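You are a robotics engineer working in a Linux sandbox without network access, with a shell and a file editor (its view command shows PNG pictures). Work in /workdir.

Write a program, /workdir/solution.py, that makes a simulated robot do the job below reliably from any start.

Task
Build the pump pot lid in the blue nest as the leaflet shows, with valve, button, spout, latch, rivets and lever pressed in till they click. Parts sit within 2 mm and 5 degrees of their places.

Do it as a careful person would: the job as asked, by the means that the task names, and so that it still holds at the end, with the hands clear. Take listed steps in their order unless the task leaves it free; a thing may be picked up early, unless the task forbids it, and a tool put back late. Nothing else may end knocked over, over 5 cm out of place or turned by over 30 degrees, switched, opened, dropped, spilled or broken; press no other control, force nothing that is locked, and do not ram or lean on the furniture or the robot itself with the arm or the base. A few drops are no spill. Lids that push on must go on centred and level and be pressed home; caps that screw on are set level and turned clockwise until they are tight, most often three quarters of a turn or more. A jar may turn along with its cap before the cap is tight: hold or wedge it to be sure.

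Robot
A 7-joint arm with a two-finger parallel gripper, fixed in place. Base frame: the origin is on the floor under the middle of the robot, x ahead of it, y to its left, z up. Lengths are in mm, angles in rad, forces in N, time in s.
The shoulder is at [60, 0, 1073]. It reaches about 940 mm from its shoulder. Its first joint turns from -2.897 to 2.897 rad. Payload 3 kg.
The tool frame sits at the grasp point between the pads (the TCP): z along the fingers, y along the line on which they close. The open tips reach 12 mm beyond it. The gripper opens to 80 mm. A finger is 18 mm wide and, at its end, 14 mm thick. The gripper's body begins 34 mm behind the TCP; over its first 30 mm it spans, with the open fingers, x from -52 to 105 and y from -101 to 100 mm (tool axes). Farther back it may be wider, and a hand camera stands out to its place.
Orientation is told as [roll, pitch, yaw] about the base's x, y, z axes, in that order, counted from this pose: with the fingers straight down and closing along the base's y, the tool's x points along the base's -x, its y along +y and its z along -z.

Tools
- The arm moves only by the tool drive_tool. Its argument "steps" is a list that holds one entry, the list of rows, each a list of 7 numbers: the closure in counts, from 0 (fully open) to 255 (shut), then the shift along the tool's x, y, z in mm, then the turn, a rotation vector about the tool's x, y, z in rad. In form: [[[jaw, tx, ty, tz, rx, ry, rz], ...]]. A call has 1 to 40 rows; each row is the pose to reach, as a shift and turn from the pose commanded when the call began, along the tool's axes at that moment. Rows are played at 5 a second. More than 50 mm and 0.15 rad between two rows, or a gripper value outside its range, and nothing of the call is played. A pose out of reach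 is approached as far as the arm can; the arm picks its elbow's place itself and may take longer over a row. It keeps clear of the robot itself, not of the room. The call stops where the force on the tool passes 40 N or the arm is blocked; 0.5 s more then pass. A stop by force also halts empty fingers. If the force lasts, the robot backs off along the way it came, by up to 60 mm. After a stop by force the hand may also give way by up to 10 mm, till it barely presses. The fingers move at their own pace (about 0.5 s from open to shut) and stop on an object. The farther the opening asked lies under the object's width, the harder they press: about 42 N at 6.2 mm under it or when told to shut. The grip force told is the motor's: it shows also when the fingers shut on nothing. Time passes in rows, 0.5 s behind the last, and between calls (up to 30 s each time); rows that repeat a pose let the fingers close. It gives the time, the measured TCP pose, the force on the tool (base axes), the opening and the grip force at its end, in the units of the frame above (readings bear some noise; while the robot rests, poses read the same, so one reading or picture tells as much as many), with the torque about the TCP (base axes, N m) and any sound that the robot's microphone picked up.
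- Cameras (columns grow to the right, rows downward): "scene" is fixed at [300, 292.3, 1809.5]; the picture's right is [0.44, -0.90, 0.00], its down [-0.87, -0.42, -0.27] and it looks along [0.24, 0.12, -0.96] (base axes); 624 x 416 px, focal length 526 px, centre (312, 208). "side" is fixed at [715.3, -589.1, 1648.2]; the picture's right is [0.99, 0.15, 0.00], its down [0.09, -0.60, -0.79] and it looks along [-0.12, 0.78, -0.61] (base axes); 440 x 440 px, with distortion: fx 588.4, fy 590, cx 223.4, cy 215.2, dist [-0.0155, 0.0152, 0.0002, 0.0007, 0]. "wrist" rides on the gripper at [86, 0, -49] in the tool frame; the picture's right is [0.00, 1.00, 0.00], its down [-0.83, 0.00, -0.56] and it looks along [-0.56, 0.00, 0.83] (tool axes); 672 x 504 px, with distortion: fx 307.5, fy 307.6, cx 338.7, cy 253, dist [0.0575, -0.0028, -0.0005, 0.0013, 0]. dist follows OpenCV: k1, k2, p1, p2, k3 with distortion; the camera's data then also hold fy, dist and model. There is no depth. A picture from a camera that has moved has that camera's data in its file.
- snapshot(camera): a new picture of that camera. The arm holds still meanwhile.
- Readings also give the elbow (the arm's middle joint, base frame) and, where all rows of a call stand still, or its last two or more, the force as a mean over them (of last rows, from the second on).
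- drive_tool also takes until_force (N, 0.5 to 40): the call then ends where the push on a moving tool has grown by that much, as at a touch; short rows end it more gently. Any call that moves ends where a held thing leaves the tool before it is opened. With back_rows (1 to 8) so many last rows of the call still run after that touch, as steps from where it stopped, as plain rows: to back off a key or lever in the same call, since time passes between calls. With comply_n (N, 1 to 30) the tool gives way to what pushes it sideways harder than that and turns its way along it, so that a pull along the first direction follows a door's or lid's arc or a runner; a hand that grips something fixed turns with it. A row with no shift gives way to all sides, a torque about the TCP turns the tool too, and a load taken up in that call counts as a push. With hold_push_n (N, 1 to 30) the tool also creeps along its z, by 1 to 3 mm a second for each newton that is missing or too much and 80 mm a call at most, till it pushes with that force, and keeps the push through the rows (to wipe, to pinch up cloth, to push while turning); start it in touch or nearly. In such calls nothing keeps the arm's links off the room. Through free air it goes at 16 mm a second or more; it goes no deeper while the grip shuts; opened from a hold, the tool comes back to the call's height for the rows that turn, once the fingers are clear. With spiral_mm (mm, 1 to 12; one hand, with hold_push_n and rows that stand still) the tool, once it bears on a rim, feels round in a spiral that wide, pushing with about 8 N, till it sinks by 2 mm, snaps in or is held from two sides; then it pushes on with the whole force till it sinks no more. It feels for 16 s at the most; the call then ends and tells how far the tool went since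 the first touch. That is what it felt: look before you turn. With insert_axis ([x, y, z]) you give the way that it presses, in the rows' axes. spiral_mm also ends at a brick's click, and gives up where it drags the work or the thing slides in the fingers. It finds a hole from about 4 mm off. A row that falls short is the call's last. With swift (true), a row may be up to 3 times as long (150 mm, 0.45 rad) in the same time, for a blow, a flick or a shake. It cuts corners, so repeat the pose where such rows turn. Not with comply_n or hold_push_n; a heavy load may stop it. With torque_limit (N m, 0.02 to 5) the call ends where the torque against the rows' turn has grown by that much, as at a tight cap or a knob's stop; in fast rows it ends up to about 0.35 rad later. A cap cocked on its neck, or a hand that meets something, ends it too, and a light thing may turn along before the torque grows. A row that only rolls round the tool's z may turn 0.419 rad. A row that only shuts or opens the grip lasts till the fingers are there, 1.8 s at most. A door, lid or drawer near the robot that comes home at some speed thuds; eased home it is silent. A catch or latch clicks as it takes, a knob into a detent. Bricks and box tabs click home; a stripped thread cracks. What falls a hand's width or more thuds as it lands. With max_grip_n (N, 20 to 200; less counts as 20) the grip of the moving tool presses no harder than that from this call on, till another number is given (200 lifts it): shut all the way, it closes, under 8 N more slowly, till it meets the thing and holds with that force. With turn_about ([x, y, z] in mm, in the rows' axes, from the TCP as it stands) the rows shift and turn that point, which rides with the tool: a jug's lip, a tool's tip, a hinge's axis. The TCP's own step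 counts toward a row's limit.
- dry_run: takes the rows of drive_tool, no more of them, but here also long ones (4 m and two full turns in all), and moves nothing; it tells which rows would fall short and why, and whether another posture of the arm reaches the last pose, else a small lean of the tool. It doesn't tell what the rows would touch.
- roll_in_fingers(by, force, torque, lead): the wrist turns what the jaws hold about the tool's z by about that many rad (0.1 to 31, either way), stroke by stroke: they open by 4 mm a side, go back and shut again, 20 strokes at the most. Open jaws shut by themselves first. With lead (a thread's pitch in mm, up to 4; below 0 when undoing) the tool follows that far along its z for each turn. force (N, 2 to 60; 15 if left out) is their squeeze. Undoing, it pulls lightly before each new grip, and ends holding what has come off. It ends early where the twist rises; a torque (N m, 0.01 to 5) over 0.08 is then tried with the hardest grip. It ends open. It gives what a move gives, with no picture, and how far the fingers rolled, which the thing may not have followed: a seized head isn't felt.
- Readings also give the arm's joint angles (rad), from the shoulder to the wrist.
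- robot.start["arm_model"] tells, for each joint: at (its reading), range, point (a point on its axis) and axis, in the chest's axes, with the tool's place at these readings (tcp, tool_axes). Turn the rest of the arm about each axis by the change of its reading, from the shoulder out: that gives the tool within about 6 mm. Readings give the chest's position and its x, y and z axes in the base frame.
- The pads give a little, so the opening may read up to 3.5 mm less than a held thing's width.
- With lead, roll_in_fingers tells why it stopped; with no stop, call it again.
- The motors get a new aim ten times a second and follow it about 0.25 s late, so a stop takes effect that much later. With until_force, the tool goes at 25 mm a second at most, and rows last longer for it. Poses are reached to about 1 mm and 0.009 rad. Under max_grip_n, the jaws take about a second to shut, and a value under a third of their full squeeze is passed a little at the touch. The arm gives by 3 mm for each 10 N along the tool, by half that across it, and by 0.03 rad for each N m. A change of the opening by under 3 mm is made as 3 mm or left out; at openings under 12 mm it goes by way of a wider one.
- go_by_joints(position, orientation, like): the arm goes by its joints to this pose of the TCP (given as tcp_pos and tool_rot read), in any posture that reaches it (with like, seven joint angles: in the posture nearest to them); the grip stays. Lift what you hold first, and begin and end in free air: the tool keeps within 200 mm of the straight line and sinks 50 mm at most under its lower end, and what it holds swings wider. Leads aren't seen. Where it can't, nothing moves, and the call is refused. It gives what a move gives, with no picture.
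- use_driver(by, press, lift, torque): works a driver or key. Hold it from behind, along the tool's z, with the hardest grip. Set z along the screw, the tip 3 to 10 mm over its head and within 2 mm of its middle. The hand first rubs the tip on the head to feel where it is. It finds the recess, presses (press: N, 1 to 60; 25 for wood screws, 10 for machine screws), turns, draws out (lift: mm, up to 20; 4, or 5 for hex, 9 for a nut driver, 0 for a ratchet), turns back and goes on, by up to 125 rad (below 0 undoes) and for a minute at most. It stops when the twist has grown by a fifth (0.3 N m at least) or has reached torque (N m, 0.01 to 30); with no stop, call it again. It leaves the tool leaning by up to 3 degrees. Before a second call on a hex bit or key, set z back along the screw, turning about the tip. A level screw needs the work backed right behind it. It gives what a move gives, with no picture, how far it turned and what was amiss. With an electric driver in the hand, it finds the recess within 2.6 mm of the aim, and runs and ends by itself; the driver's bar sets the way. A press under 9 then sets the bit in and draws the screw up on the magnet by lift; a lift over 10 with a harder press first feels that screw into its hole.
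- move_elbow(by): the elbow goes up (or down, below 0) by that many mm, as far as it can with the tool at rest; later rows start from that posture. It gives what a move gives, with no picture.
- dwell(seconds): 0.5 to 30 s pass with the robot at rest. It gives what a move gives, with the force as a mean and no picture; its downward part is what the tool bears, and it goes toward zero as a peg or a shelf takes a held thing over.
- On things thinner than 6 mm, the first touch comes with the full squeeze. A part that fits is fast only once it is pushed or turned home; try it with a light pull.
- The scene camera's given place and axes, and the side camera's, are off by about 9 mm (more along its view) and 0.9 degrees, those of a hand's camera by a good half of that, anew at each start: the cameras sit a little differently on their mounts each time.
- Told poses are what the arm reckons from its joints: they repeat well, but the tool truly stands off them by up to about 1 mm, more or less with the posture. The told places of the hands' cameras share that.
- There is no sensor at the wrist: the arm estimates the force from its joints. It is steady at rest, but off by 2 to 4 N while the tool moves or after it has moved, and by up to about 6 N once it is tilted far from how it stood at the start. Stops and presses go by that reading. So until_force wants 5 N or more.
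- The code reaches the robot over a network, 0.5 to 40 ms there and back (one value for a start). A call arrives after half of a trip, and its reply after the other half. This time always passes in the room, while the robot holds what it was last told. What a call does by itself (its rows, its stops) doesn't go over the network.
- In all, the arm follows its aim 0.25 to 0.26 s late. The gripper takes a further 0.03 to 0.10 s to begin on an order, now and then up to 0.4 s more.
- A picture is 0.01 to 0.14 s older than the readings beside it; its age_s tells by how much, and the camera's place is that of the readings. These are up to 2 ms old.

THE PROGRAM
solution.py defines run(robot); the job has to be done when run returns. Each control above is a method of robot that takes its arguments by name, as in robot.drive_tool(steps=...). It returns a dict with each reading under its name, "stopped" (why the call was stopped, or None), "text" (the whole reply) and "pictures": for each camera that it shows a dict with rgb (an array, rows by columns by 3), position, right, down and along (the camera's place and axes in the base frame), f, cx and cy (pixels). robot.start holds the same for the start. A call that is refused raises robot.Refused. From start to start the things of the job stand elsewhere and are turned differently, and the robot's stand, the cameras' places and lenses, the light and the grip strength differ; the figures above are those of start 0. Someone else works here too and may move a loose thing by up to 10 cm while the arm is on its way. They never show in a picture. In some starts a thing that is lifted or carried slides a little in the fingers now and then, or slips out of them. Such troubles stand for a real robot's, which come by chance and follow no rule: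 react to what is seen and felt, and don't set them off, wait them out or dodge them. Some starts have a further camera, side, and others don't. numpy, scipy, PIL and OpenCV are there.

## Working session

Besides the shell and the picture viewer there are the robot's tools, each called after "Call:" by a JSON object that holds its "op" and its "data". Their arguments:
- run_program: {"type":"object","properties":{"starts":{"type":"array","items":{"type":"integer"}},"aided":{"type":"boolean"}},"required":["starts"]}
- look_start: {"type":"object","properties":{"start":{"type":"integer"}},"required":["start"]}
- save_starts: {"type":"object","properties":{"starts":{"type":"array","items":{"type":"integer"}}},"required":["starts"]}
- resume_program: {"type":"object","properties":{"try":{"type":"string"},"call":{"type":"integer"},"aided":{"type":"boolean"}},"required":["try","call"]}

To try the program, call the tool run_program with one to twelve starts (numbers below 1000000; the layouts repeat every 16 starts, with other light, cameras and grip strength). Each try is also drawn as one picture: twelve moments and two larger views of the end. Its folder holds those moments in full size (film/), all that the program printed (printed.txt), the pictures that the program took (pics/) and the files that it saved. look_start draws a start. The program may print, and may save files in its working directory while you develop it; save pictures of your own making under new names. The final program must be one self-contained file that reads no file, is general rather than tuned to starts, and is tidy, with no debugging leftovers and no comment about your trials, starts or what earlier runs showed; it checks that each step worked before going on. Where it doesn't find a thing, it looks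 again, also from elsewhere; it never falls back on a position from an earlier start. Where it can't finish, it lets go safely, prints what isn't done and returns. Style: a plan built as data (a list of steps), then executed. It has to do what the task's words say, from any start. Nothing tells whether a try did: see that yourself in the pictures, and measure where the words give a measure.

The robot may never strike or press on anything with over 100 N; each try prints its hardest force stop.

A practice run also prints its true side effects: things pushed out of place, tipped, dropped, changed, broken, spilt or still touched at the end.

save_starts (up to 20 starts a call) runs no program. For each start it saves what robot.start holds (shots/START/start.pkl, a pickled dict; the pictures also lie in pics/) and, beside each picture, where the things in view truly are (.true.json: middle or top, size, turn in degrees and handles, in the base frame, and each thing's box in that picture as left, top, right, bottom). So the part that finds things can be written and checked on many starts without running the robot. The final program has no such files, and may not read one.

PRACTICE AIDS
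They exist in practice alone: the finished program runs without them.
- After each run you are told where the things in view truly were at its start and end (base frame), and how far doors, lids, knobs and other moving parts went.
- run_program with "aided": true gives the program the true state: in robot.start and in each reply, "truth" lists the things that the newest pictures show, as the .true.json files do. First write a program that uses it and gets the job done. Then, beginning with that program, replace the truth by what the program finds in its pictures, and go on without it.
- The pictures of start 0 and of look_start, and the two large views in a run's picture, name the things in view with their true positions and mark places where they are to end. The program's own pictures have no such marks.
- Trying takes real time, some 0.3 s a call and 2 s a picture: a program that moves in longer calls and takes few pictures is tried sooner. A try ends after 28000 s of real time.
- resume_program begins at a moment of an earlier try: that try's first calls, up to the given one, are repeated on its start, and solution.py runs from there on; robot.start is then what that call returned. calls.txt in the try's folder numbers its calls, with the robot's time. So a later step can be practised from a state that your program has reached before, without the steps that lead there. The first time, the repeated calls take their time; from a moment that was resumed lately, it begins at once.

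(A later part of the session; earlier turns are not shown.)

```bash
cd /workdir; ls -la . dev runs; cat dev/p10_geom.py dev/p20_shape.py
```

```text
.:
total 32
drwxr-xr-x  7 agent agent 4096 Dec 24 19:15 .
drwxr-xr-x 22 root  root  4096 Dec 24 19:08 ..
drwxr-xr-x  2 agent agent 4096 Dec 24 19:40 dev
drwxr-xr-x  2 agent agent 4096 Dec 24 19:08 pics
drwxr-xr-x  6 agent agent 4096 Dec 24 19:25 runs
drwxr-xr-x 18 agent agent 4096 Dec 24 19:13 shots
-rw-r--r--  1 agent agent 4080 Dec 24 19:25 solution.py
drwxr-xr-x  3 agent agent 4096 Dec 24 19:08 start0

dev:
total 120
drwxr-xr-x 2 agent agent  4096 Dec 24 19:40 .
drwxr-xr-x 7 agent agent  4096 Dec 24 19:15 ..
-rw-r--r-- 1 agent agent  2118 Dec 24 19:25 base.py
-rw-r--r-- 1 agent agent   666 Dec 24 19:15 cam.py
-rw-r--r-- 1 agent agent  4266 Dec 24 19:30 devlib.py
-rw-r--r-- 1 agent agent   381 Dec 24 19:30 m1.py
-rw-r--r-- 1 agent agent  1687 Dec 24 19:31 m2.py
-rw-r--r-- 1 agent agent  1075 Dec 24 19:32 m3.py
-rw-r--r-- 1 agent agent  2429 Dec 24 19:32 m4.py
-rw-r--r-- 1 agent agent  3824 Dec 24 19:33 m5.py
-rw-r--r-- 1 agent agent  2040 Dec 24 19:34 m6.py
-rw-r--r-- 1 agent agent  1001 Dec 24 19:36 m7.py
-rw-r--r-- 1 agent agent   680 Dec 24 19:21 mont.py
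-rw-r--r-- 1 agent agent  2031 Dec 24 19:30 p10_geom.py
-rw-r--r-- 1 agent agent  6217 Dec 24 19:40 p20_shape.py
-rw-r--r-- 1 agent agent 12721 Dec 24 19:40 p30_view.py
-rw-r--r-- 1 agent agent  8279 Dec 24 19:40 p40_parts.py
-rw-r--r-- 1 agent agent  7150 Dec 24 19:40 p50_arm.py
-rw-r--r-- 1 agent agent  1068 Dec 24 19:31 p7.pkl
-rw-r--r-- 1 agent agent  1452 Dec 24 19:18 t1.py
-rw-r--r-- 1 agent agent  1962 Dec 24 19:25 t2.py
-rw-r--r-- 1 agent agent  1173 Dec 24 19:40 t3.py

runs:
total 24
drwxr-xr-x 6 agent agent 4096 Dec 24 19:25 .
drwxr-xr-x 7 agent agent 4096 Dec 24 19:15 ..
drwxr-xr-x 3 agent agent 4096 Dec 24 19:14 002_start2
drwxr-xr-x 4 agent agent 4096 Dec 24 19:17 003_start0
drwxr-xr-x 4 agent agent 4096 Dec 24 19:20 004_start7
drwxr-xr-x 4 agent agent 4096 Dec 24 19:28 005_start0
import math

import cv2
import numpy as np
from scipy.optimize import least_squares
from scipy.spatial.transform import Rotation

# ---------------------------------------------------------------------------
# Poses: 4 x 4 matrices, mm and rad
# ---------------------------------------------------------------------------

X, Y, Z = np.eye(3)


def pose(rotation=None, place=(0.0, 0.0, 0.0)):
    out = np.eye(4)
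    if rotation is not None:
        out[:3, :3] = rotation
    out[:3, 3] = place
    return out


def shift(x, y=0.0, z=0.0):
    return pose(place=x if np.ndim(x) else (x, y, z))


def turn(vector):
    return pose(cv2.Rodrigues(np.asarray(vector, float))[0])


def level(x, y, z, yaw=0.0):
    return shift(x, y, z) @ turn(Z * yaw)


def inverse(a):
    return pose(a[:3, :3].T, -a[:3, :3].T @ a[:3, 3])


def apply(a, points):
    return np.asarray(points, float) @ a[:3, :3].T + a[:3, 3]


def rotvec(a):
    return Rotation.from_matrix(a[:3, :3]).as_rotvec()


def nudge(a, step):
    """The pose shifted by step[:3] and turned by step[3:] about its own origin, in the outer axes."""
    return pose(turn(step[3:])[:3, :3] @ a[:3, :3], a[:3, 3] + step[:3])


def difference(a, b):
    """The step that nudges b onto a."""
    return np.r_[a[:3, 3] - b[:3, 3], rotvec(a @ inverse(b))]


def norm(vector):
    return float(np.linalg.norm(vector))


def unit(vector):
    return np.asarray(vector, float) / (np.linalg.norm(vector, axis=-1, keepdims=True) + 1e-12)


def wrap(angle):
    return (angle + math.pi) % math.tau - math.pi


def bearing(vector):
    return math.atan2(vector[1], vector[0])


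def polar(radius, angle):
    return np.array([radius * math.cos(angle), radius * math.sin(angle), 0.0])


def align(a, b):
    """The shortest turn that brings direction a onto direction b."""
    axis = np.cross(a, b)
    if norm(axis) < 1e-9 and np.dot(a, b) < 0:
        return turn(unit(np.cross(a, X if abs(a[0]) < 0.9 else Y)) * math.pi)
    return turn(unit(axis) * math.atan2(norm(axis), np.dot(a, b)))


# ---------------------------------------------------------------------------
# Shapes: solids, and the edges that a camera sees of them
# ---------------------------------------------------------------------------

def slab_span(start, way, low, high):
    way = np.where(np.abs(way) < 1e-9, 1e-9, way)
    a, b = (low - start) / way, (high - start) / way
    return np.minimum(a, b), np.maximum(a, b)


def disc_span(start, way, radius):
    a = (way ** 2).sum(1) + 1e-12
    b = (start * way).sum(1)
    root = np.sqrt(np.maximum(b * b - a * ((start ** 2).sum(1) - radius ** 2), 0.0))
    return (-b - root) / a, (-b + root) / a


class Shape:
    """Upright tubes and boxes. Edges carry a sign: +1 where their inner side is the darker one.

    blur is the margin by which the solids are grown where they hide another thing.
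    """

    def __init__(self, blur=-0.4):
        self.blur = blur
        self.tubes, self.boxes, self.flanks = [], [], []
        self.edges = np.zeros((0, 7))

    def _add(self, points, tangents, sign):
        self.edges = np.vstack([self.edges, np.c_[points, tangents, np.full(len(points), sign)]])
        return self

    def ring(self, radius, z, at=(0, 0), sign=0, count=None):
        angles = np.linspace(0, math.tau, count or int(np.clip(radius * 3, 16, 96)), endpoint=False)
        c, s = np.cos(angles), np.sin(angles)
        return self._add(np.c_[at[0] + radius * c, at[1] + radius * s, z + 0 * c], np.c_[-s, c, 0 * c], sign)

    def line(self, a, b, sign=0, count=None):
        a, b = np.array(a, float), np.array(b, float)
        count = count or int(np.clip(norm(b - a) / 1.5, 4, 30))
        share = (np.arange(count) + 1.0)[:, None] / (count + 1)
        return self._add(a + share * (b - a), np.tile(unit(b - a), (count, 1)), sign)

    def outline(self, corners, z, sign=0, count=None):
        for a, b in zip(corners, corners[1:] + corners[:1]):
            self.line((*a, z), (*b, z), sign, count)
        return self

    def frame(self, x0, x1, y0, y1, z, sign=0, count=None):
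        return self.outline([(x0, y0), (x1, y0), (x1, y1), (x0, y1)], z, sign, count)

    def flank(self, radius, z0, z1, at=(0, 0), count=None):
        for z in np.linspace(z0, z1, (count or int(np.clip((z1 - z0) / 1.2, 3, 16))) + 2)[1:-1]:
            self.flanks.append((at[0], at[1], z, radius))
        return self

    def tube(self, radius, z0, z1, at=(0, 0), bore=0.0):
        self.tubes.append((np.array(at[:2], float), radius, bore, z0, z1))
        return self

    def box(self, x0, x1, y0, y1, z0, z1):
        self.boxes.append((np.array([x0, y0, z0], float), np.array([x1, y1, z1], float)))
        return self

    def block(self, x0, x1, y0, y1, z0, z1, count=None):
        """A box with all of its edges."""
        self.frame(x0, x1, y0, y1, z0, count=count).frame(x0, x1, y0, y1, z1, count=count)
        for x, y in ((x0, y0), (x1, y0), (x1, y1), (x0, y1)):
            self.line((x, y, z0), (x, y, z1), count=count)
        return self.box(x0, x1, y0, y1, z0, z1)

    def contour(self, eye):
        """Rows of point, tangent and sign for all edges and for the flanks as seen from the eye."""
        if not self.flanks:
            return self.edges
        flanks = np.array(self.flanks)
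        to_eye = eye[:2] - flanks[:, :2]
        middle = np.arctan2(to_eye[:, 1], to_eye[:, 0])
        spread = np.arccos(np.clip(flanks[:, 3] / (np.linalg.norm(to_eye, axis=1) + 1e-9), 0, 1))
        rows = [self.edges]
        for angle in (middle - spread, middle + spread):
            rim = flanks[:, :2] + flanks[:, 3:] * np.c_[np.cos(angle), np.sin(angle)]
            rows.append(np.c_[rim, flanks[:, 2], np.tile([0.0, 0.0, 1.0, 0.0], (len(rim), 1))])
        return np.vstack(rows)

    def hides(self, points, eye, grow=-0.15):
        """Which points have some of the solids, grown by a margin, between them and the eye."""
        way = unit(eye - points)
        hidden = np.zeros(len(points), bool)
        for low, high in self.boxes:
            near, far = slab_span(points, way, low - grow, high + grow)
            hidden |= far.min(1) - np.maximum(near.max(1), 0) > 0.05
        for at, radius, bore, z0, z1 in self.tubes:
            near, far = slab_span(points[:, 2], way[:, 2], z0 - grow, z1 + grow)
            enter, leave = disc_span(points[:, :2] - at, way[:, :2], radius + grow)
            near, far = np.maximum(np.maximum(near, enter), 0), np.minimum(far, leave)
            inside = far - near
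            if bore:
                enter, leave = disc_span(points[:, :2] - at, way[:, :2], bore - grow)
                inside = inside - np.maximum(np.minimum(far, leave) - np.maximum(near, enter), 0)
            hidden |= inside > 0.05
        return hidden

    def distance(self, points):
        """How far each point is from the solids; below 0 inside."""
        best = np.full(len(points), np.inf)
        gaps = [np.maximum(low - points, points - high) for low, high in self.boxes]
        for at, radius, bore, z0, z1 in self.tubes:
            r = np.hypot(points[:, 0] - at[0], points[:, 1] - at[1])
            gaps.append(np.c_[np.maximum(r - radius, bore - r) if bore else r - radius,
                              np.maximum(z0 - points[:, 2], points[:, 2] - z1)])
        for gap in gaps:
            best = np.minimum(best, np.linalg.norm(np.maximum(gap, 0), axis=1) + np.minimum(gap.max(1), 0))
        return best

    def skin(self, pitch):
        """Points on the solids' surfaces, about pitch apart."""
        def spaced(low, high):
            return np.linspace(low, high, int(math.ceil((high - low) / pitch)) + 1)

        points = []
        for low, high in self.boxes:
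            grid = np.stack(np.meshgrid(*map(spaced, low, high)), -1).reshape(-1, 3)
            points.append(grid[(np.isclose(grid, low) | np.isclose(grid, high)).any(1)])
        for at, radius, _, z0, z1 in self.tubes:
            angles = np.linspace(0, math.tau, 4 * max(3, int(math.ceil(radius * 1.6 / pitch))), endpoint=False)
            for z in spaced(z0, z1):
                points.append(np.c_[at[0] + radius * np.cos(angles), at[1] + radius * np.sin(angles), z + 0 * angles])
        return np.vstack(points)
```

```bash
cd /workdir; cat dev/p30_view.py dev/p40_parts.py
```

```text
# ---------------------------------------------------------------------------
# Pictures, and fitting shapes to their edges
# ---------------------------------------------------------------------------

class View:
    """One picture with its camera. mount is how the camera truly sits against its told pose."""

    def __init__(self, picture, mount=None):
        self.rgb = np.asarray(picture["rgb"], np.float32)
        self.tone = cv2.GaussianBlur(16.0 * np.sqrt(self.rgb + 8.0), (0, 0), 0.6)
        axes = Rotation.from_matrix(np.array([picture[k] for k in ("right", "down", "along")], float).T)
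        self.told = pose(axes.as_matrix(), picture["position"])
        self.pose = self.told if mount is None else self.told @ mount
        self.focal = np.array([picture["f"], picture.get("fy", picture["f"])], float)
        self.centre = np.array([picture["cx"], picture["cy"]], float)
        self.dist = np.array(picture.get("dist", np.zeros(5)), float)
        self.fingers = []

    @property
    def eye(self):
        return self.pose[:3, 3]

    def project(self, points, camera=None):
        local = apply(inverse(self.pose if camera is None else camera), points)
        depth = np.maximum(local[..., 2], 1.0)
        x, y = np.clip(local[..., 0] / depth, -2, 2), np.clip(local[..., 1] / depth, -2, 2)
        k1, k2, p1, p2, k3 = self.dist
        r2 = x * x + y * y
        gain = 1 + r2 * (k1 + r2 * (k2 + r2 * k3))
        bent = np.stack([x * gain + 2 * p1 * x * y + p2 * (r2 + 2 * x * x),
                         y * gain + p1 * (r2 + 2 * y * y) + 2 * p2 * x * y], -1)
        return bent * self.focal + self.centre

    def rays(self, pixels):
        matrix = np.array([[self.focal[0], 0, self.centre[0]], [0, self.focal[1], self.centre[1]], [0, 0, 1]])
        flat = cv2.undistortPoints(np.asarray(pixels, float).reshape(-1, 1, 2), matrix, self.dist).reshape(-1, 2)
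        return np.c_[flat, np.ones(len(flat))] @ self.pose[:3, :3].T

    def on_level(self, pixels, z):
        rays = self.rays(pixels)
        return self.eye + rays * (z - self.eye[2]) / rays[:, 2:]

    def within(self, pixels, margin=5):
        size = np.array(self.rgb.shape[1::-1])
        return ((pixels > margin) & (pixels < size - 1 - margin)).all(-1)

    def sample(self, pixels, image=None):
        flat = pixels.reshape(-1, 2).astype(np.float32)
        grid = np.pad(flat, ((0, -len(flat) % 256), (0, 0))).reshape(-1, 256, 2)
        image = self.tone if image is None else image
        values = cv2.remap(image, grid, None, cv2.INTER_LINEAR, borderMode=cv2.BORDER_REPLICATE)
        return values.reshape(grid.shape[0] * 256, -1)[:len(flat)].reshape(pixels.shape[:-1] + image.shape[2:])

    def plan_view(self, frame, half, pitch):
        """The picture laid flat on the frame's xy plane; x runs along columns, y along rows."""
        xs, ys = (np.arange(-h, h + pitch / 2, pitch) for h in half)
        grid = np.stack([*np.meshgrid(xs, ys), np.zeros((len(ys), len(xs)))], -1)
        pixels = self.project(apply(frame, grid))
        return self.sample(pixels, self.rgb), self.within(pixels, 1), grid

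    def open_to(self, points, others):
        """Which points lie in the picture with neither the fingers nor the other things before them."""
        seen = self.within(self.project(points))
        for other, where in (*others, *self.fingers):
            back = inverse(where)
            seen &= ~other.hides(apply(back, points), apply(back, self.eye), other.blur)
        return seen

    def visible(self, shape, placed, others=()):
        """The shape's edge rows that this picture shows, and their indices."""
        eye = apply(inverse(placed), self.eye)
        rows = shape.contour(eye)
        seen = ~shape.hides(rows[:, :3], eye) & self.open_to(apply(placed, rows[:, :3]), others)
        return rows[seen], np.flatnonzero(seen)

    def trace(self, rows, placed):
        """Pixels and outward normals of edge rows."""
        pixels = self.project(apply(placed, rows[:, :3]))
        along = unit(self.project(apply(placed, rows[:, :3] + 0.2 * rows[:, 3:6])) - pixels)
        return pixels, np.c_[-along[:, 1], along[:, 0]]

    def find_edges(self, pixels, normals, signs, reach):
        """For each pixel the offset along its normal of the likeliest edge, and that edge's weight."""
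        offsets = np.arange(-reach - 1.5, reach + 1.6, 0.5)
        along = np.c_[normals[:, 1], -normals[:, 0]]
        spots = (pixels[:, None, None] + offsets[None, :, None, None] * normals[:, None, None]
                 + np.array([-1.2, 0, 1.2])[None, None, :, None] * along[:, None, None])
        profile = self.sample(spots).mean(2)
        slope = profile[:, 2:] - profile[:, :-2]
        strength = np.linalg.norm(slope, axis=2)
        strength[slope.sum(2) * signs[:, None] < 0] = 0.0
        left, middle, right = strength[:, :-2], strength[:, 1:-1], strength[:, 2:]
        merit = np.where((middle >= left) & (middle > right), middle, 0.0)
        merit = merit * np.exp(-0.5 * (offsets[2:-2] / (0.7 * reach)) ** 2)
        best = (np.arange(len(pixels)), merit.argmax(1))
        bend = np.minimum(left[best] - 2 * middle[best] + right[best], -1e-6)
        offset = offsets[2:-2][best[1]] + 0.25 * np.clip((left[best] - right[best]) / bend, -2, 2)
        return offset, np.clip((middle[best] - 3.0) / 9.0, 0, 1) * (merit[best] > 0)


def ramp(value, low, high):
    return np.clip((value - low) / (high - low), 0.0, 1.0)


def colour_share(rgb, colour):
    """How much, from 0 to 1, each pixel is of the named colour."""
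    r, g, b = np.moveaxis(rgb, -1, 0)
    high, low = rgb.max(-1), rgb.min(-1)
    scale = high + 15.0
    if colour == "red":
        return ramp((r - np.maximum(g, b)) / scale, 0.2, 0.36)
    if colour == "yellow":
        return ramp((np.minimum(r, g + 20) - b) / scale, 0.2, 0.36) * ramp(g / (r + 1), 0.55, 0.7)
    if colour == "blue":
        return ramp((b - r) / scale, 0.14, 0.28) * ramp((b - g) / scale, 0.0, 0.1)
    if colour == "green":
        return ramp((g - np.maximum(r, b)) / scale, 0.15, 0.28) * ramp((r - b) / scale, -0.14, -0.07) * ramp(g, 50, 80)
    if colour == "bench":
        return ramp((g - r) / scale, 0.04, 0.11) * ramp((g - b) / scale, -0.06, 0.0)
    if colour == "dark":
        return ramp((g - r) / scale, 0.16, 0.07) * ramp(high, 125, 85) * ramp((high - low) / scale, 0.32, 0.2)
    if colour == "wire":
        return ramp((g - r) / scale, 0.35, 0.15)
    if colour == "grey":
        return ramp((high - low) / scale, 0.3, 0.2) * ramp((g - np.maximum(r, b)) / scale, 0.08, 0.03) * ramp(low, 30, 55)
    return ramp((high - low) / scale, 0.28, 0.16) * ramp(low, 75, 120)


def adjust(sights, spread, reaches):
    """Finds the state that lays model edges on picture edges.

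    sights(state) lists (view, camera pose, shape, shape's pose, things in the way);
    spread is how far each entry of the state is expected to be from 0.
    """
    spread = np.asarray(spread, float)
    state = np.zeros(len(spread))
    for reach in reaches:
        marks = []
        for view, camera, shape, placed, others in sights(state):
            view.pose = camera
            rows, _ = view.visible(shape, placed, others)
            if len(rows) == 0:
                marks.append(None)
                continue
            pixels, normals = view.trace(rows, placed)
            offset, weight = view.find_edges(pixels, normals, rows[:, 6], reach)
            marks.append((rows[:, :3], pixels + offset[:, None] * normals, normals, weight))
        if all(mark is None for mark in marks):
            break

        def misses(at):
            return np.concatenate([((view.project(apply(placed, mark[0]), camera) - mark[1]) * mark[2]).sum(1)
                                   for (view, camera, _, placed, _), mark in zip(sights(at), marks) if mark])

        weight = np.concatenate([mark[3] for mark in marks if mark])
        miss = misses(state)
        slopes = np.stack([misses(state + step) - miss for step in np.eye(len(state)) * 1e-4], 1) / 1e-4
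        change = np.zeros(len(state))
        for width in (0.8, 0.5, 0.3, 0.25):
            trust = weight / (1 + ((miss + slopes @ change) / (width * reach)) ** 2) / (0.3 * reach + 0.5) ** 2
            change = -np.linalg.solve(slopes.T @ (slopes * trust[:, None]) + np.diag(spread ** -2.0),
                                      slopes.T @ (trust * miss) + state / spread ** 2)
        state = state + change
    return state


def fit(views, part, placed, spread, others=(), reaches=(5, 3, 2, 2), axes=None):
    """The part's pose, refined; spread holds for shifts and turns about its middle, in the given axes."""
    pivot = pose(None if axes is None else axes[:3, :3], apply(placed, part.middle))
    held = inverse(pivot) @ placed

    def moved(state):
        return pivot @ nudge(np.eye(4), state) @ held

    return moved(adjust(lambda s: [(v, v.pose, part.shape, moved(s), others) for v in views], spread, reaches))


def agreement(views, part, placed, others=()):
    """How well, from 0 to 1, the pictures show the part there: its edges times its colours."""
    edges, colours = [], []
    for view in views:
        rows, _ = view.visible(part.shape, placed, others)
        if len(rows) < 12:
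            continue
        offset, weight = view.find_edges(*view.trace(rows, placed), rows[:, 6], 2)
        edges.append(weight * np.exp(-0.5 * (offset / 0.9) ** 2))
        for colour, points in part.paint:
            points = apply(placed, points)
            pixels = view.project(points[view.open_to(points, others)])
            if len(pixels):
                colours.append(colour_share(view.sample(pixels, view.rgb), colour))
    if not edges or not colours:
        return 0.0
    return float(np.concatenate(edges).mean() * np.concatenate(colours).mean())


def edge_maps(tone):
    """For eight directions, how much of an edge facing that way lies at or beside each pixel."""
    gx, gy = (cv2.Sobel(tone, cv2.CV_32F, *order, scale=0.125) for order in ((1, 0), (0, 1)))
    xx, xy, yy = (gx * gx).sum(2), (gx * gy).sum(2), (gy * gy).sum(2)
    strength = ramp(np.sqrt(xx + yy), 2.0, 12.0)
    maps = []
    for angle in np.arange(8) * math.pi / 8:
        c, s = math.cos(angle), math.sin(angle)
        facing = ((c * c * xx + 2 * c * s * xy + s * s * yy) / (xx + yy + 1e-6)) ** 4
        maps.append(cv2.GaussianBlur((strength * facing).astype(np.float32), (0, 0), 0.7))
    return np.array(maps)


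def match(view, part, guesses, radius, others=(), keep=4):
    """Slides each guessed pose across the picture by up to radius; gives the best as (guess, pixel of its middle)."""
    middle = apply(guesses[0], part.middle)
    per_mm = view.focal[0] / norm(middle - view.eye)
    zoom = min(1.0, 30.0 / (part.radius * per_mm))
    slide = int(math.ceil(radius * per_mm * zoom))
    half = slide + int(1.5 * part.radius * per_mm * zoom) + 4
    corner = view.project(middle) - half / zoom
    grid = corner + np.stack(np.meshgrid(*[np.arange(2 * half + 1)] * 2), -1) / zoom
    inside = view.within(grid, 0)
    maps = edge_maps(view.sample(grid, cv2.GaussianBlur(view.tone, (0, 0), 0.4 / zoom))) * inside
    rgb = view.sample(grid, view.rgb)
    shares = {colour: colour_share(rgb, colour) * inside for colour, _ in part.paint}
    steps = np.stack(np.meshgrid(*[np.arange(-slide, slide + 1)] * 2), -1).reshape(-1, 2)
    steps = steps[np.hypot(*steps.T) <= slide + 0.5]
    side = 2 * half + 1

    def cells(pixels):
        spot = np.clip(np.rint((pixels - corner) * zoom).astype(int), slide, side - 1 - slide)
        return (spot[:, 1] * side + spot[:, 0])[:, None] + steps[:, 1] * side + steps[:, 0]

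    found = []
    for guess in guesses:
        rows, _ = view.visible(part.shape, guess, others)
        if len(rows) < 12:
            continue
        rows = rows[::1 + len(rows) // 160]
        pixels, normals = view.trace(rows, guess)
        facing = np.rint(np.arctan2(normals[:, 1], normals[:, 0]) * 8 / math.pi).astype(int) % 8
        edges = maps.ravel()[facing[:, None] * side * side + cells(pixels)].mean(0)
        colours = np.concatenate([shares[colour].ravel()[cells(view.project(apply(guess, points)))]
                                  for colour, points in part.paint]).mean(0)
        merit = edges * (0.15 + colours)
        best = merit.argmax()
        found.append((merit[best], guess, view.project(apply(guess, part.middle)) + steps[best] / zoom))
    chosen = []
    for _, guess, pixel in sorted(found, key=lambda entry: -entry[0]):
        if len(chosen) < keep and all(part.angle_between(guess, other) > 0.35 for other, _ in chosen):
            chosen.append((guess, pixel))
    return chosen


# ---------------------------------------------------------------------------
# The jig, the rack and the parts. Each part's z points up once it is built in,
# and its -y toward the spout.
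# ---------------------------------------------------------------------------

PLATE_TOP, NEST_TOP, RACK_TOP = 8.0, 26.0, 30.2
RIVET_PLACES = [polar(42, math.radians(degrees))[:2] for degrees in (60, 180, 300)]
RACK_HOLES = [(-77, -22), (-37, -22), (3, -22)]


def circle_points(radius, z, count=12):
    return np.array([polar(radius, k * math.tau / count) + Z * z for k in range(count)])


def line_points(a, b, count=6):
    return np.linspace(np.array(a, float), np.array(b, float), count)


class Part:
    """A shape with its colours and the ways in which it rests on a flat top.

    rests are turns of the part; the first is the way in which it usually lies.
    """

    def __init__(self, name, shape, paint, rests=(np.eye(4),), round_=False):
        self.name, self.shape, self.paint, self.round = name, shape, paint, round_
        self.skin = shape.skin(3.0)
        self.middle = (self.skin.min(0) + self.skin.max(0)) / 2
        self.radius = float(np.linalg.norm(self.skin - self.middle, axis=1).max())
        self.rests = []
        for rest in rests:
            middle = apply(rest, self.middle)
            self.rests.append(shift(-middle[0], -middle[1], -apply(rest, self.skin)[:, 2].min()) @ rest)

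    def angle_between(self, a, b):
        if self.round:
            return math.acos(np.clip(a[:3, 2] @ b[:3, 2], -1, 1))
        return norm(rotvec(a @ inverse(b)))

    def resting_poses(self, place, rests=None, count=60):
        """All the ways to rest with its middle over this place of a top."""
        return [level(*place, yaw) @ rest for rest in rests or self.rests
                for yaw in ([0.0] if self.round and abs(rest[2, 2]) > 0.9 else np.arange(count) * math.tau / count)]


UPRIGHT, UPSIDE_DOWN = np.eye(4), turn(X * math.pi)
ON_FRONT, ON_BACK = turn(X * math.pi / 2), turn(X * -math.pi / 2)
ON_RIGHT, ON_LEFT = turn(Y * math.pi / 2), turn(Y * -math.pi / 2)


def make_jig():
    shape = Shape().box(-62, 62, -98, 58, 0, PLATE_TOP).frame(-61.7, 61.7, -97.8, 57.6, PLATE_TOP)
    shape.tube(46, PLATE_TOP, NEST_TOP - 0.7, bore=22.6).ring(46, NEST_TOP - 0.7).ring(46, PLATE_TOP + 0.05)
    shape.flank(46, 9, 25).ring(22.6, PLATE_TOP + 0.05)
    for x in (-17, 17):
        shape.tube(4.5, PLATE_TOP, 47, (x, -68)).flank(4.45, 12, 42, (x, -68), 10)
    plate = np.array([(x, y, PLATE_TOP) for x in (-54, -40, 40, 54) for y in (-80, -60, 44)])
    return Part("jig", shape, [("blue", circle_points(34, NEST_TOP)), ("pale", plate)])


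def make_rack():
    shape = Shape().box(-99, 99, -42, 42, 0, RACK_TOP).box(-102, 102, -45, 45, 0, 4)
    shape.frame(-98.9, 98.9, -41.9, 41.9, RACK_TOP).frame(6.35, 27.65, 17, 23, RACK_TOP, 1)
    for at, radius in [(hole, 3.45) for hole in RACK_HOLES] + [((71, -12), 4.95), ((71, 4), 3.45)]:
        shape.ring(radius, RACK_TOP, at, 1, 20)
    top = np.array([(x, y, RACK_TOP) for x in (-57, -15, 45, 88) for y in (-33, -5, 33)])
    return Part("rack", shape, [("grey", top)])


def make_housing():
    shape = Shape().tube(51.7, 18, 58, bore=49.3).tube(51.7, 18, 20).tube(22, 0, 18).tube(11.7, 20, 28, bore=4.5)
    shape.ring(51.4, 58).ring(49.3, 58, sign=1).flank(51.8, 22, 55).ring(11.6, 28.05, sign=-1).ring(30.1, 23.7, count=40)
    for at in RIVET_PLACES:
        shape.tube(7, 20, 58, at, bore=4.2).ring(7, 58.05, at, -1, 24).ring(3.35, 57, at, 1, 14)
    shape.box(-12, 12, -91, -51, 22, 38).outline([(-12, -55), (-12, -90.9), (12, -90.9), (12, -55)], 38.05, count=16)
    shape.edges = shape.edges[:-16]
    shape.ring(4.8, 38.05, (0, -81), 1, 20).ring(3.35, 38.05, (0, -65), 1, 16)
    shape.line((-12, -91, 22), (-12, -55, 22), count=8).line((12, -91, 22), (12, -55, 22), count=8)
    shape.box(-12.8, 12.8, 51, 63.5, 22, 48).outline([(12.8, 53), (12.8, 63.5), (-12.8, 63.5), (-12.8, 53)], 48.05, count=10)
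    shape.edges = shape.edges[:-10]
    shape.frame(-10.5, 10.5, 55.3, 61.6, 48.05, 1, 7)
    body = np.vstack([circle_points(46, 45), circle_points(25, 25, 8), line_points((0, -58, 30), (0, -86, 30), 8)])
    return Part("housing", shape, [("dark", body)])


def make_cover():
    shape = Shape().tube(55, 0, 7.5, bore=52.3).tube(55, 7.5, 9.6, bore=26.2).tube(29.4, 9.6, 28.4, bore=26.2)
    shape.ring(55, 9.5).ring(55, 0.7).ring(29.4, 28.3).ring(26.2, 28.3).flank(29.4, 12, 27, count=8).ring(26.2, 8.7, sign=1)
    for at in RIVET_PLACES:
        shape.ring(3.3, 10.1, at, 1, 20)
    shape.frame(38.85, 45.15, -3.15, 3.15, 10.1, 1, 6).outline([(0, -50.2), (5.6, -37), (-5.6, -37)], 10.1, -1, 12)
    arrow = np.array([(x, y, 10.1) for x, y in ((0, -39), (0, -41), (0, -43), (-1.5, -39.5), (1.5, -39.5))])
    return Part("cover", shape, [("blue", circle_points(49, 10, 14)), ("pale", arrow)])


def make_valve():
    shape = Shape().tube(9, 0, 11.2).tube(7.5, 11.2, 12.7).tube(4.5, -10, 0)
    shape.ring(9, 0.05).ring(9, 11.2).ring(7.5, 12.7).ring(2.1, 12.7, sign=1, count=10).flank(9, 0, 11).flank(4.5, -9, 0)
    shape.ring(3.7, -10)
    return Part("valve", shape, [("green", circle_points(5, 6, 8))], [ON_RIGHT, UPSIDE_DOWN], True)


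def make_spring():
    shape = Shape(blur=-3).tube(16.8, 0, 32, bore=14.8).ring(16.6, 30.7).ring(16.6, 1.3)
    return Part("spring", shape, [("wire", np.vstack([circle_points(15.8, z, 16) for z in (1, 31)]))],
                [UPRIGHT, ON_RIGHT], True)


def make_bellows():
    shape = Shape().tube(28, 0, 39.2).ring(28, 39).ring(28, 1.2).flank(28, 3, 37).ring(12.3, 39.6, sign=1)
    return Part("bellows", shape, [("pale", np.vstack([circle_points(21, 38), circle_points(24, 10, 8)]))],
                [UPRIGHT, ON_RIGHT], True)


def make_button():
    shape = Shape().tube(25, 0, 18.6).tube(18, 18.6, 21.7).tube(11.5, -7, 0)
    shape.ring(25.1, 18.6).ring(25.1, 0.3).flank(25.1, 1, 18, count=8).ring(17.8, 21.8)
    return Part("button", shape, [("grey", circle_points(21.5, 19))], [UPRIGHT, ON_RIGHT, UPSIDE_DOWN], True)


def make_spout():
    shape = Shape().box(-11, 11, -3.5, 24, 0, 12).box(-5, 5, -9, -3.5, 0, 12)
    shape.tube(4.5, -23.3, 0).tube(3.2, -24.8, -23.3).flank(4.5, -23, -1).ring(3.1, -24.8)
    shape.tube(3, -9.6, 0, (0, 16)).tube(1.9, -10.8, -9.6, (0, 16)).flank(3, -9.6, -0.5, (0, 16)).ring(1.9, -10.8, (0, 16))
    shape.ring(4.5, -23.3).ring(3, -9.6, (0, 16), count=10)
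    for x in (-11, 11):
        shape.line((x, -2, 0.3), (x, 23, 0.3), count=9).line((x, -2, 11.7), (x, 23, 11.7), count=9)
        shape.line((x, 23.6, 0), (x, 23.6, 12), count=5)
    pins = np.vstack([line_points((0, 0, -8), (0, 0, -22)), line_points((0, 16, -5), (0, 16, -9), 3)])
    return Part("spout", shape, [("pale", pins)], [ON_RIGHT, ON_LEFT, UPSIDE_DOWN, ON_BACK])


def make_latch():
    shape = Shape().block(-9.9, 9.9, -2.4, 2.4, -27, 0).block(-11.6, 11.6, -2.4, 10.7, 0, 12.5)
    body = np.vstack([line_points((x, 0, -24), (x, 0, -3), 4) for x in (-6, 6)] + [line_points((-8, 4, 6), (8, 4, 6), 4)])
    return Part("latch", shape, [("red", body)], [ON_FRONT, ON_BACK, ON_RIGHT, ON_LEFT, UPSIDE_DOWN])


def make_rivet():
    shape = Shape().tube(6.5, 0, 8.4).tube(4.9, 8.4, 10.1).tube(3, -12.5, 0).tube(1.6, -14.1, -12.5)
    shape.flank(6.5, 0, 8.4, count=8).ring(6.5, 0, count=24).ring(4.9, 10.1).ring(6.5, 8.4, count=12)
    shape.flank(3, -12.5, 0, count=10).ring(1.6, -14.1, count=10)
    body = np.vstack([line_points((0, 0, -11), (0, 0, -3), 4), circle_points(3, 5, 5)])
    return Part("rivet", shape, [("pale", body)], [ON_RIGHT, UPSIDE_DOWN], True)


def make_lever():
    shape = Shape().tube(7.5, 0, 12.4).tube(6.1, 12.4, 13.9).ring(7.5, 0.05).ring(7.5, 12.4).ring(6.1, 13.9)
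    shape.flank(7.5, 0, 12.4).block(-4, 4, -22.2, -6.5, 0.8, 10.2).block(-2.9, 2.9, -2.9, 2.9, -9, 0, 3)
    body = np.vstack([circle_points(4, 7, 6), line_points((0, -9, 6), (0, -19, 6), 4)])
    return Part("lever", shape, [("yellow", body)], [ON_RIGHT, ON_LEFT, UPSIDE_DOWN])


JIG, RACK = make_jig(), make_rack()
HOUSING, VALVE, SPRING, BELLOWS, BUTTON = make_housing(), make_valve(), make_spring(), make_bellows(), make_button()
SPOUT, LATCH, COVER, RIVET, LEVER = make_spout(), make_latch(), make_cover(), make_rivet(), make_lever()
```

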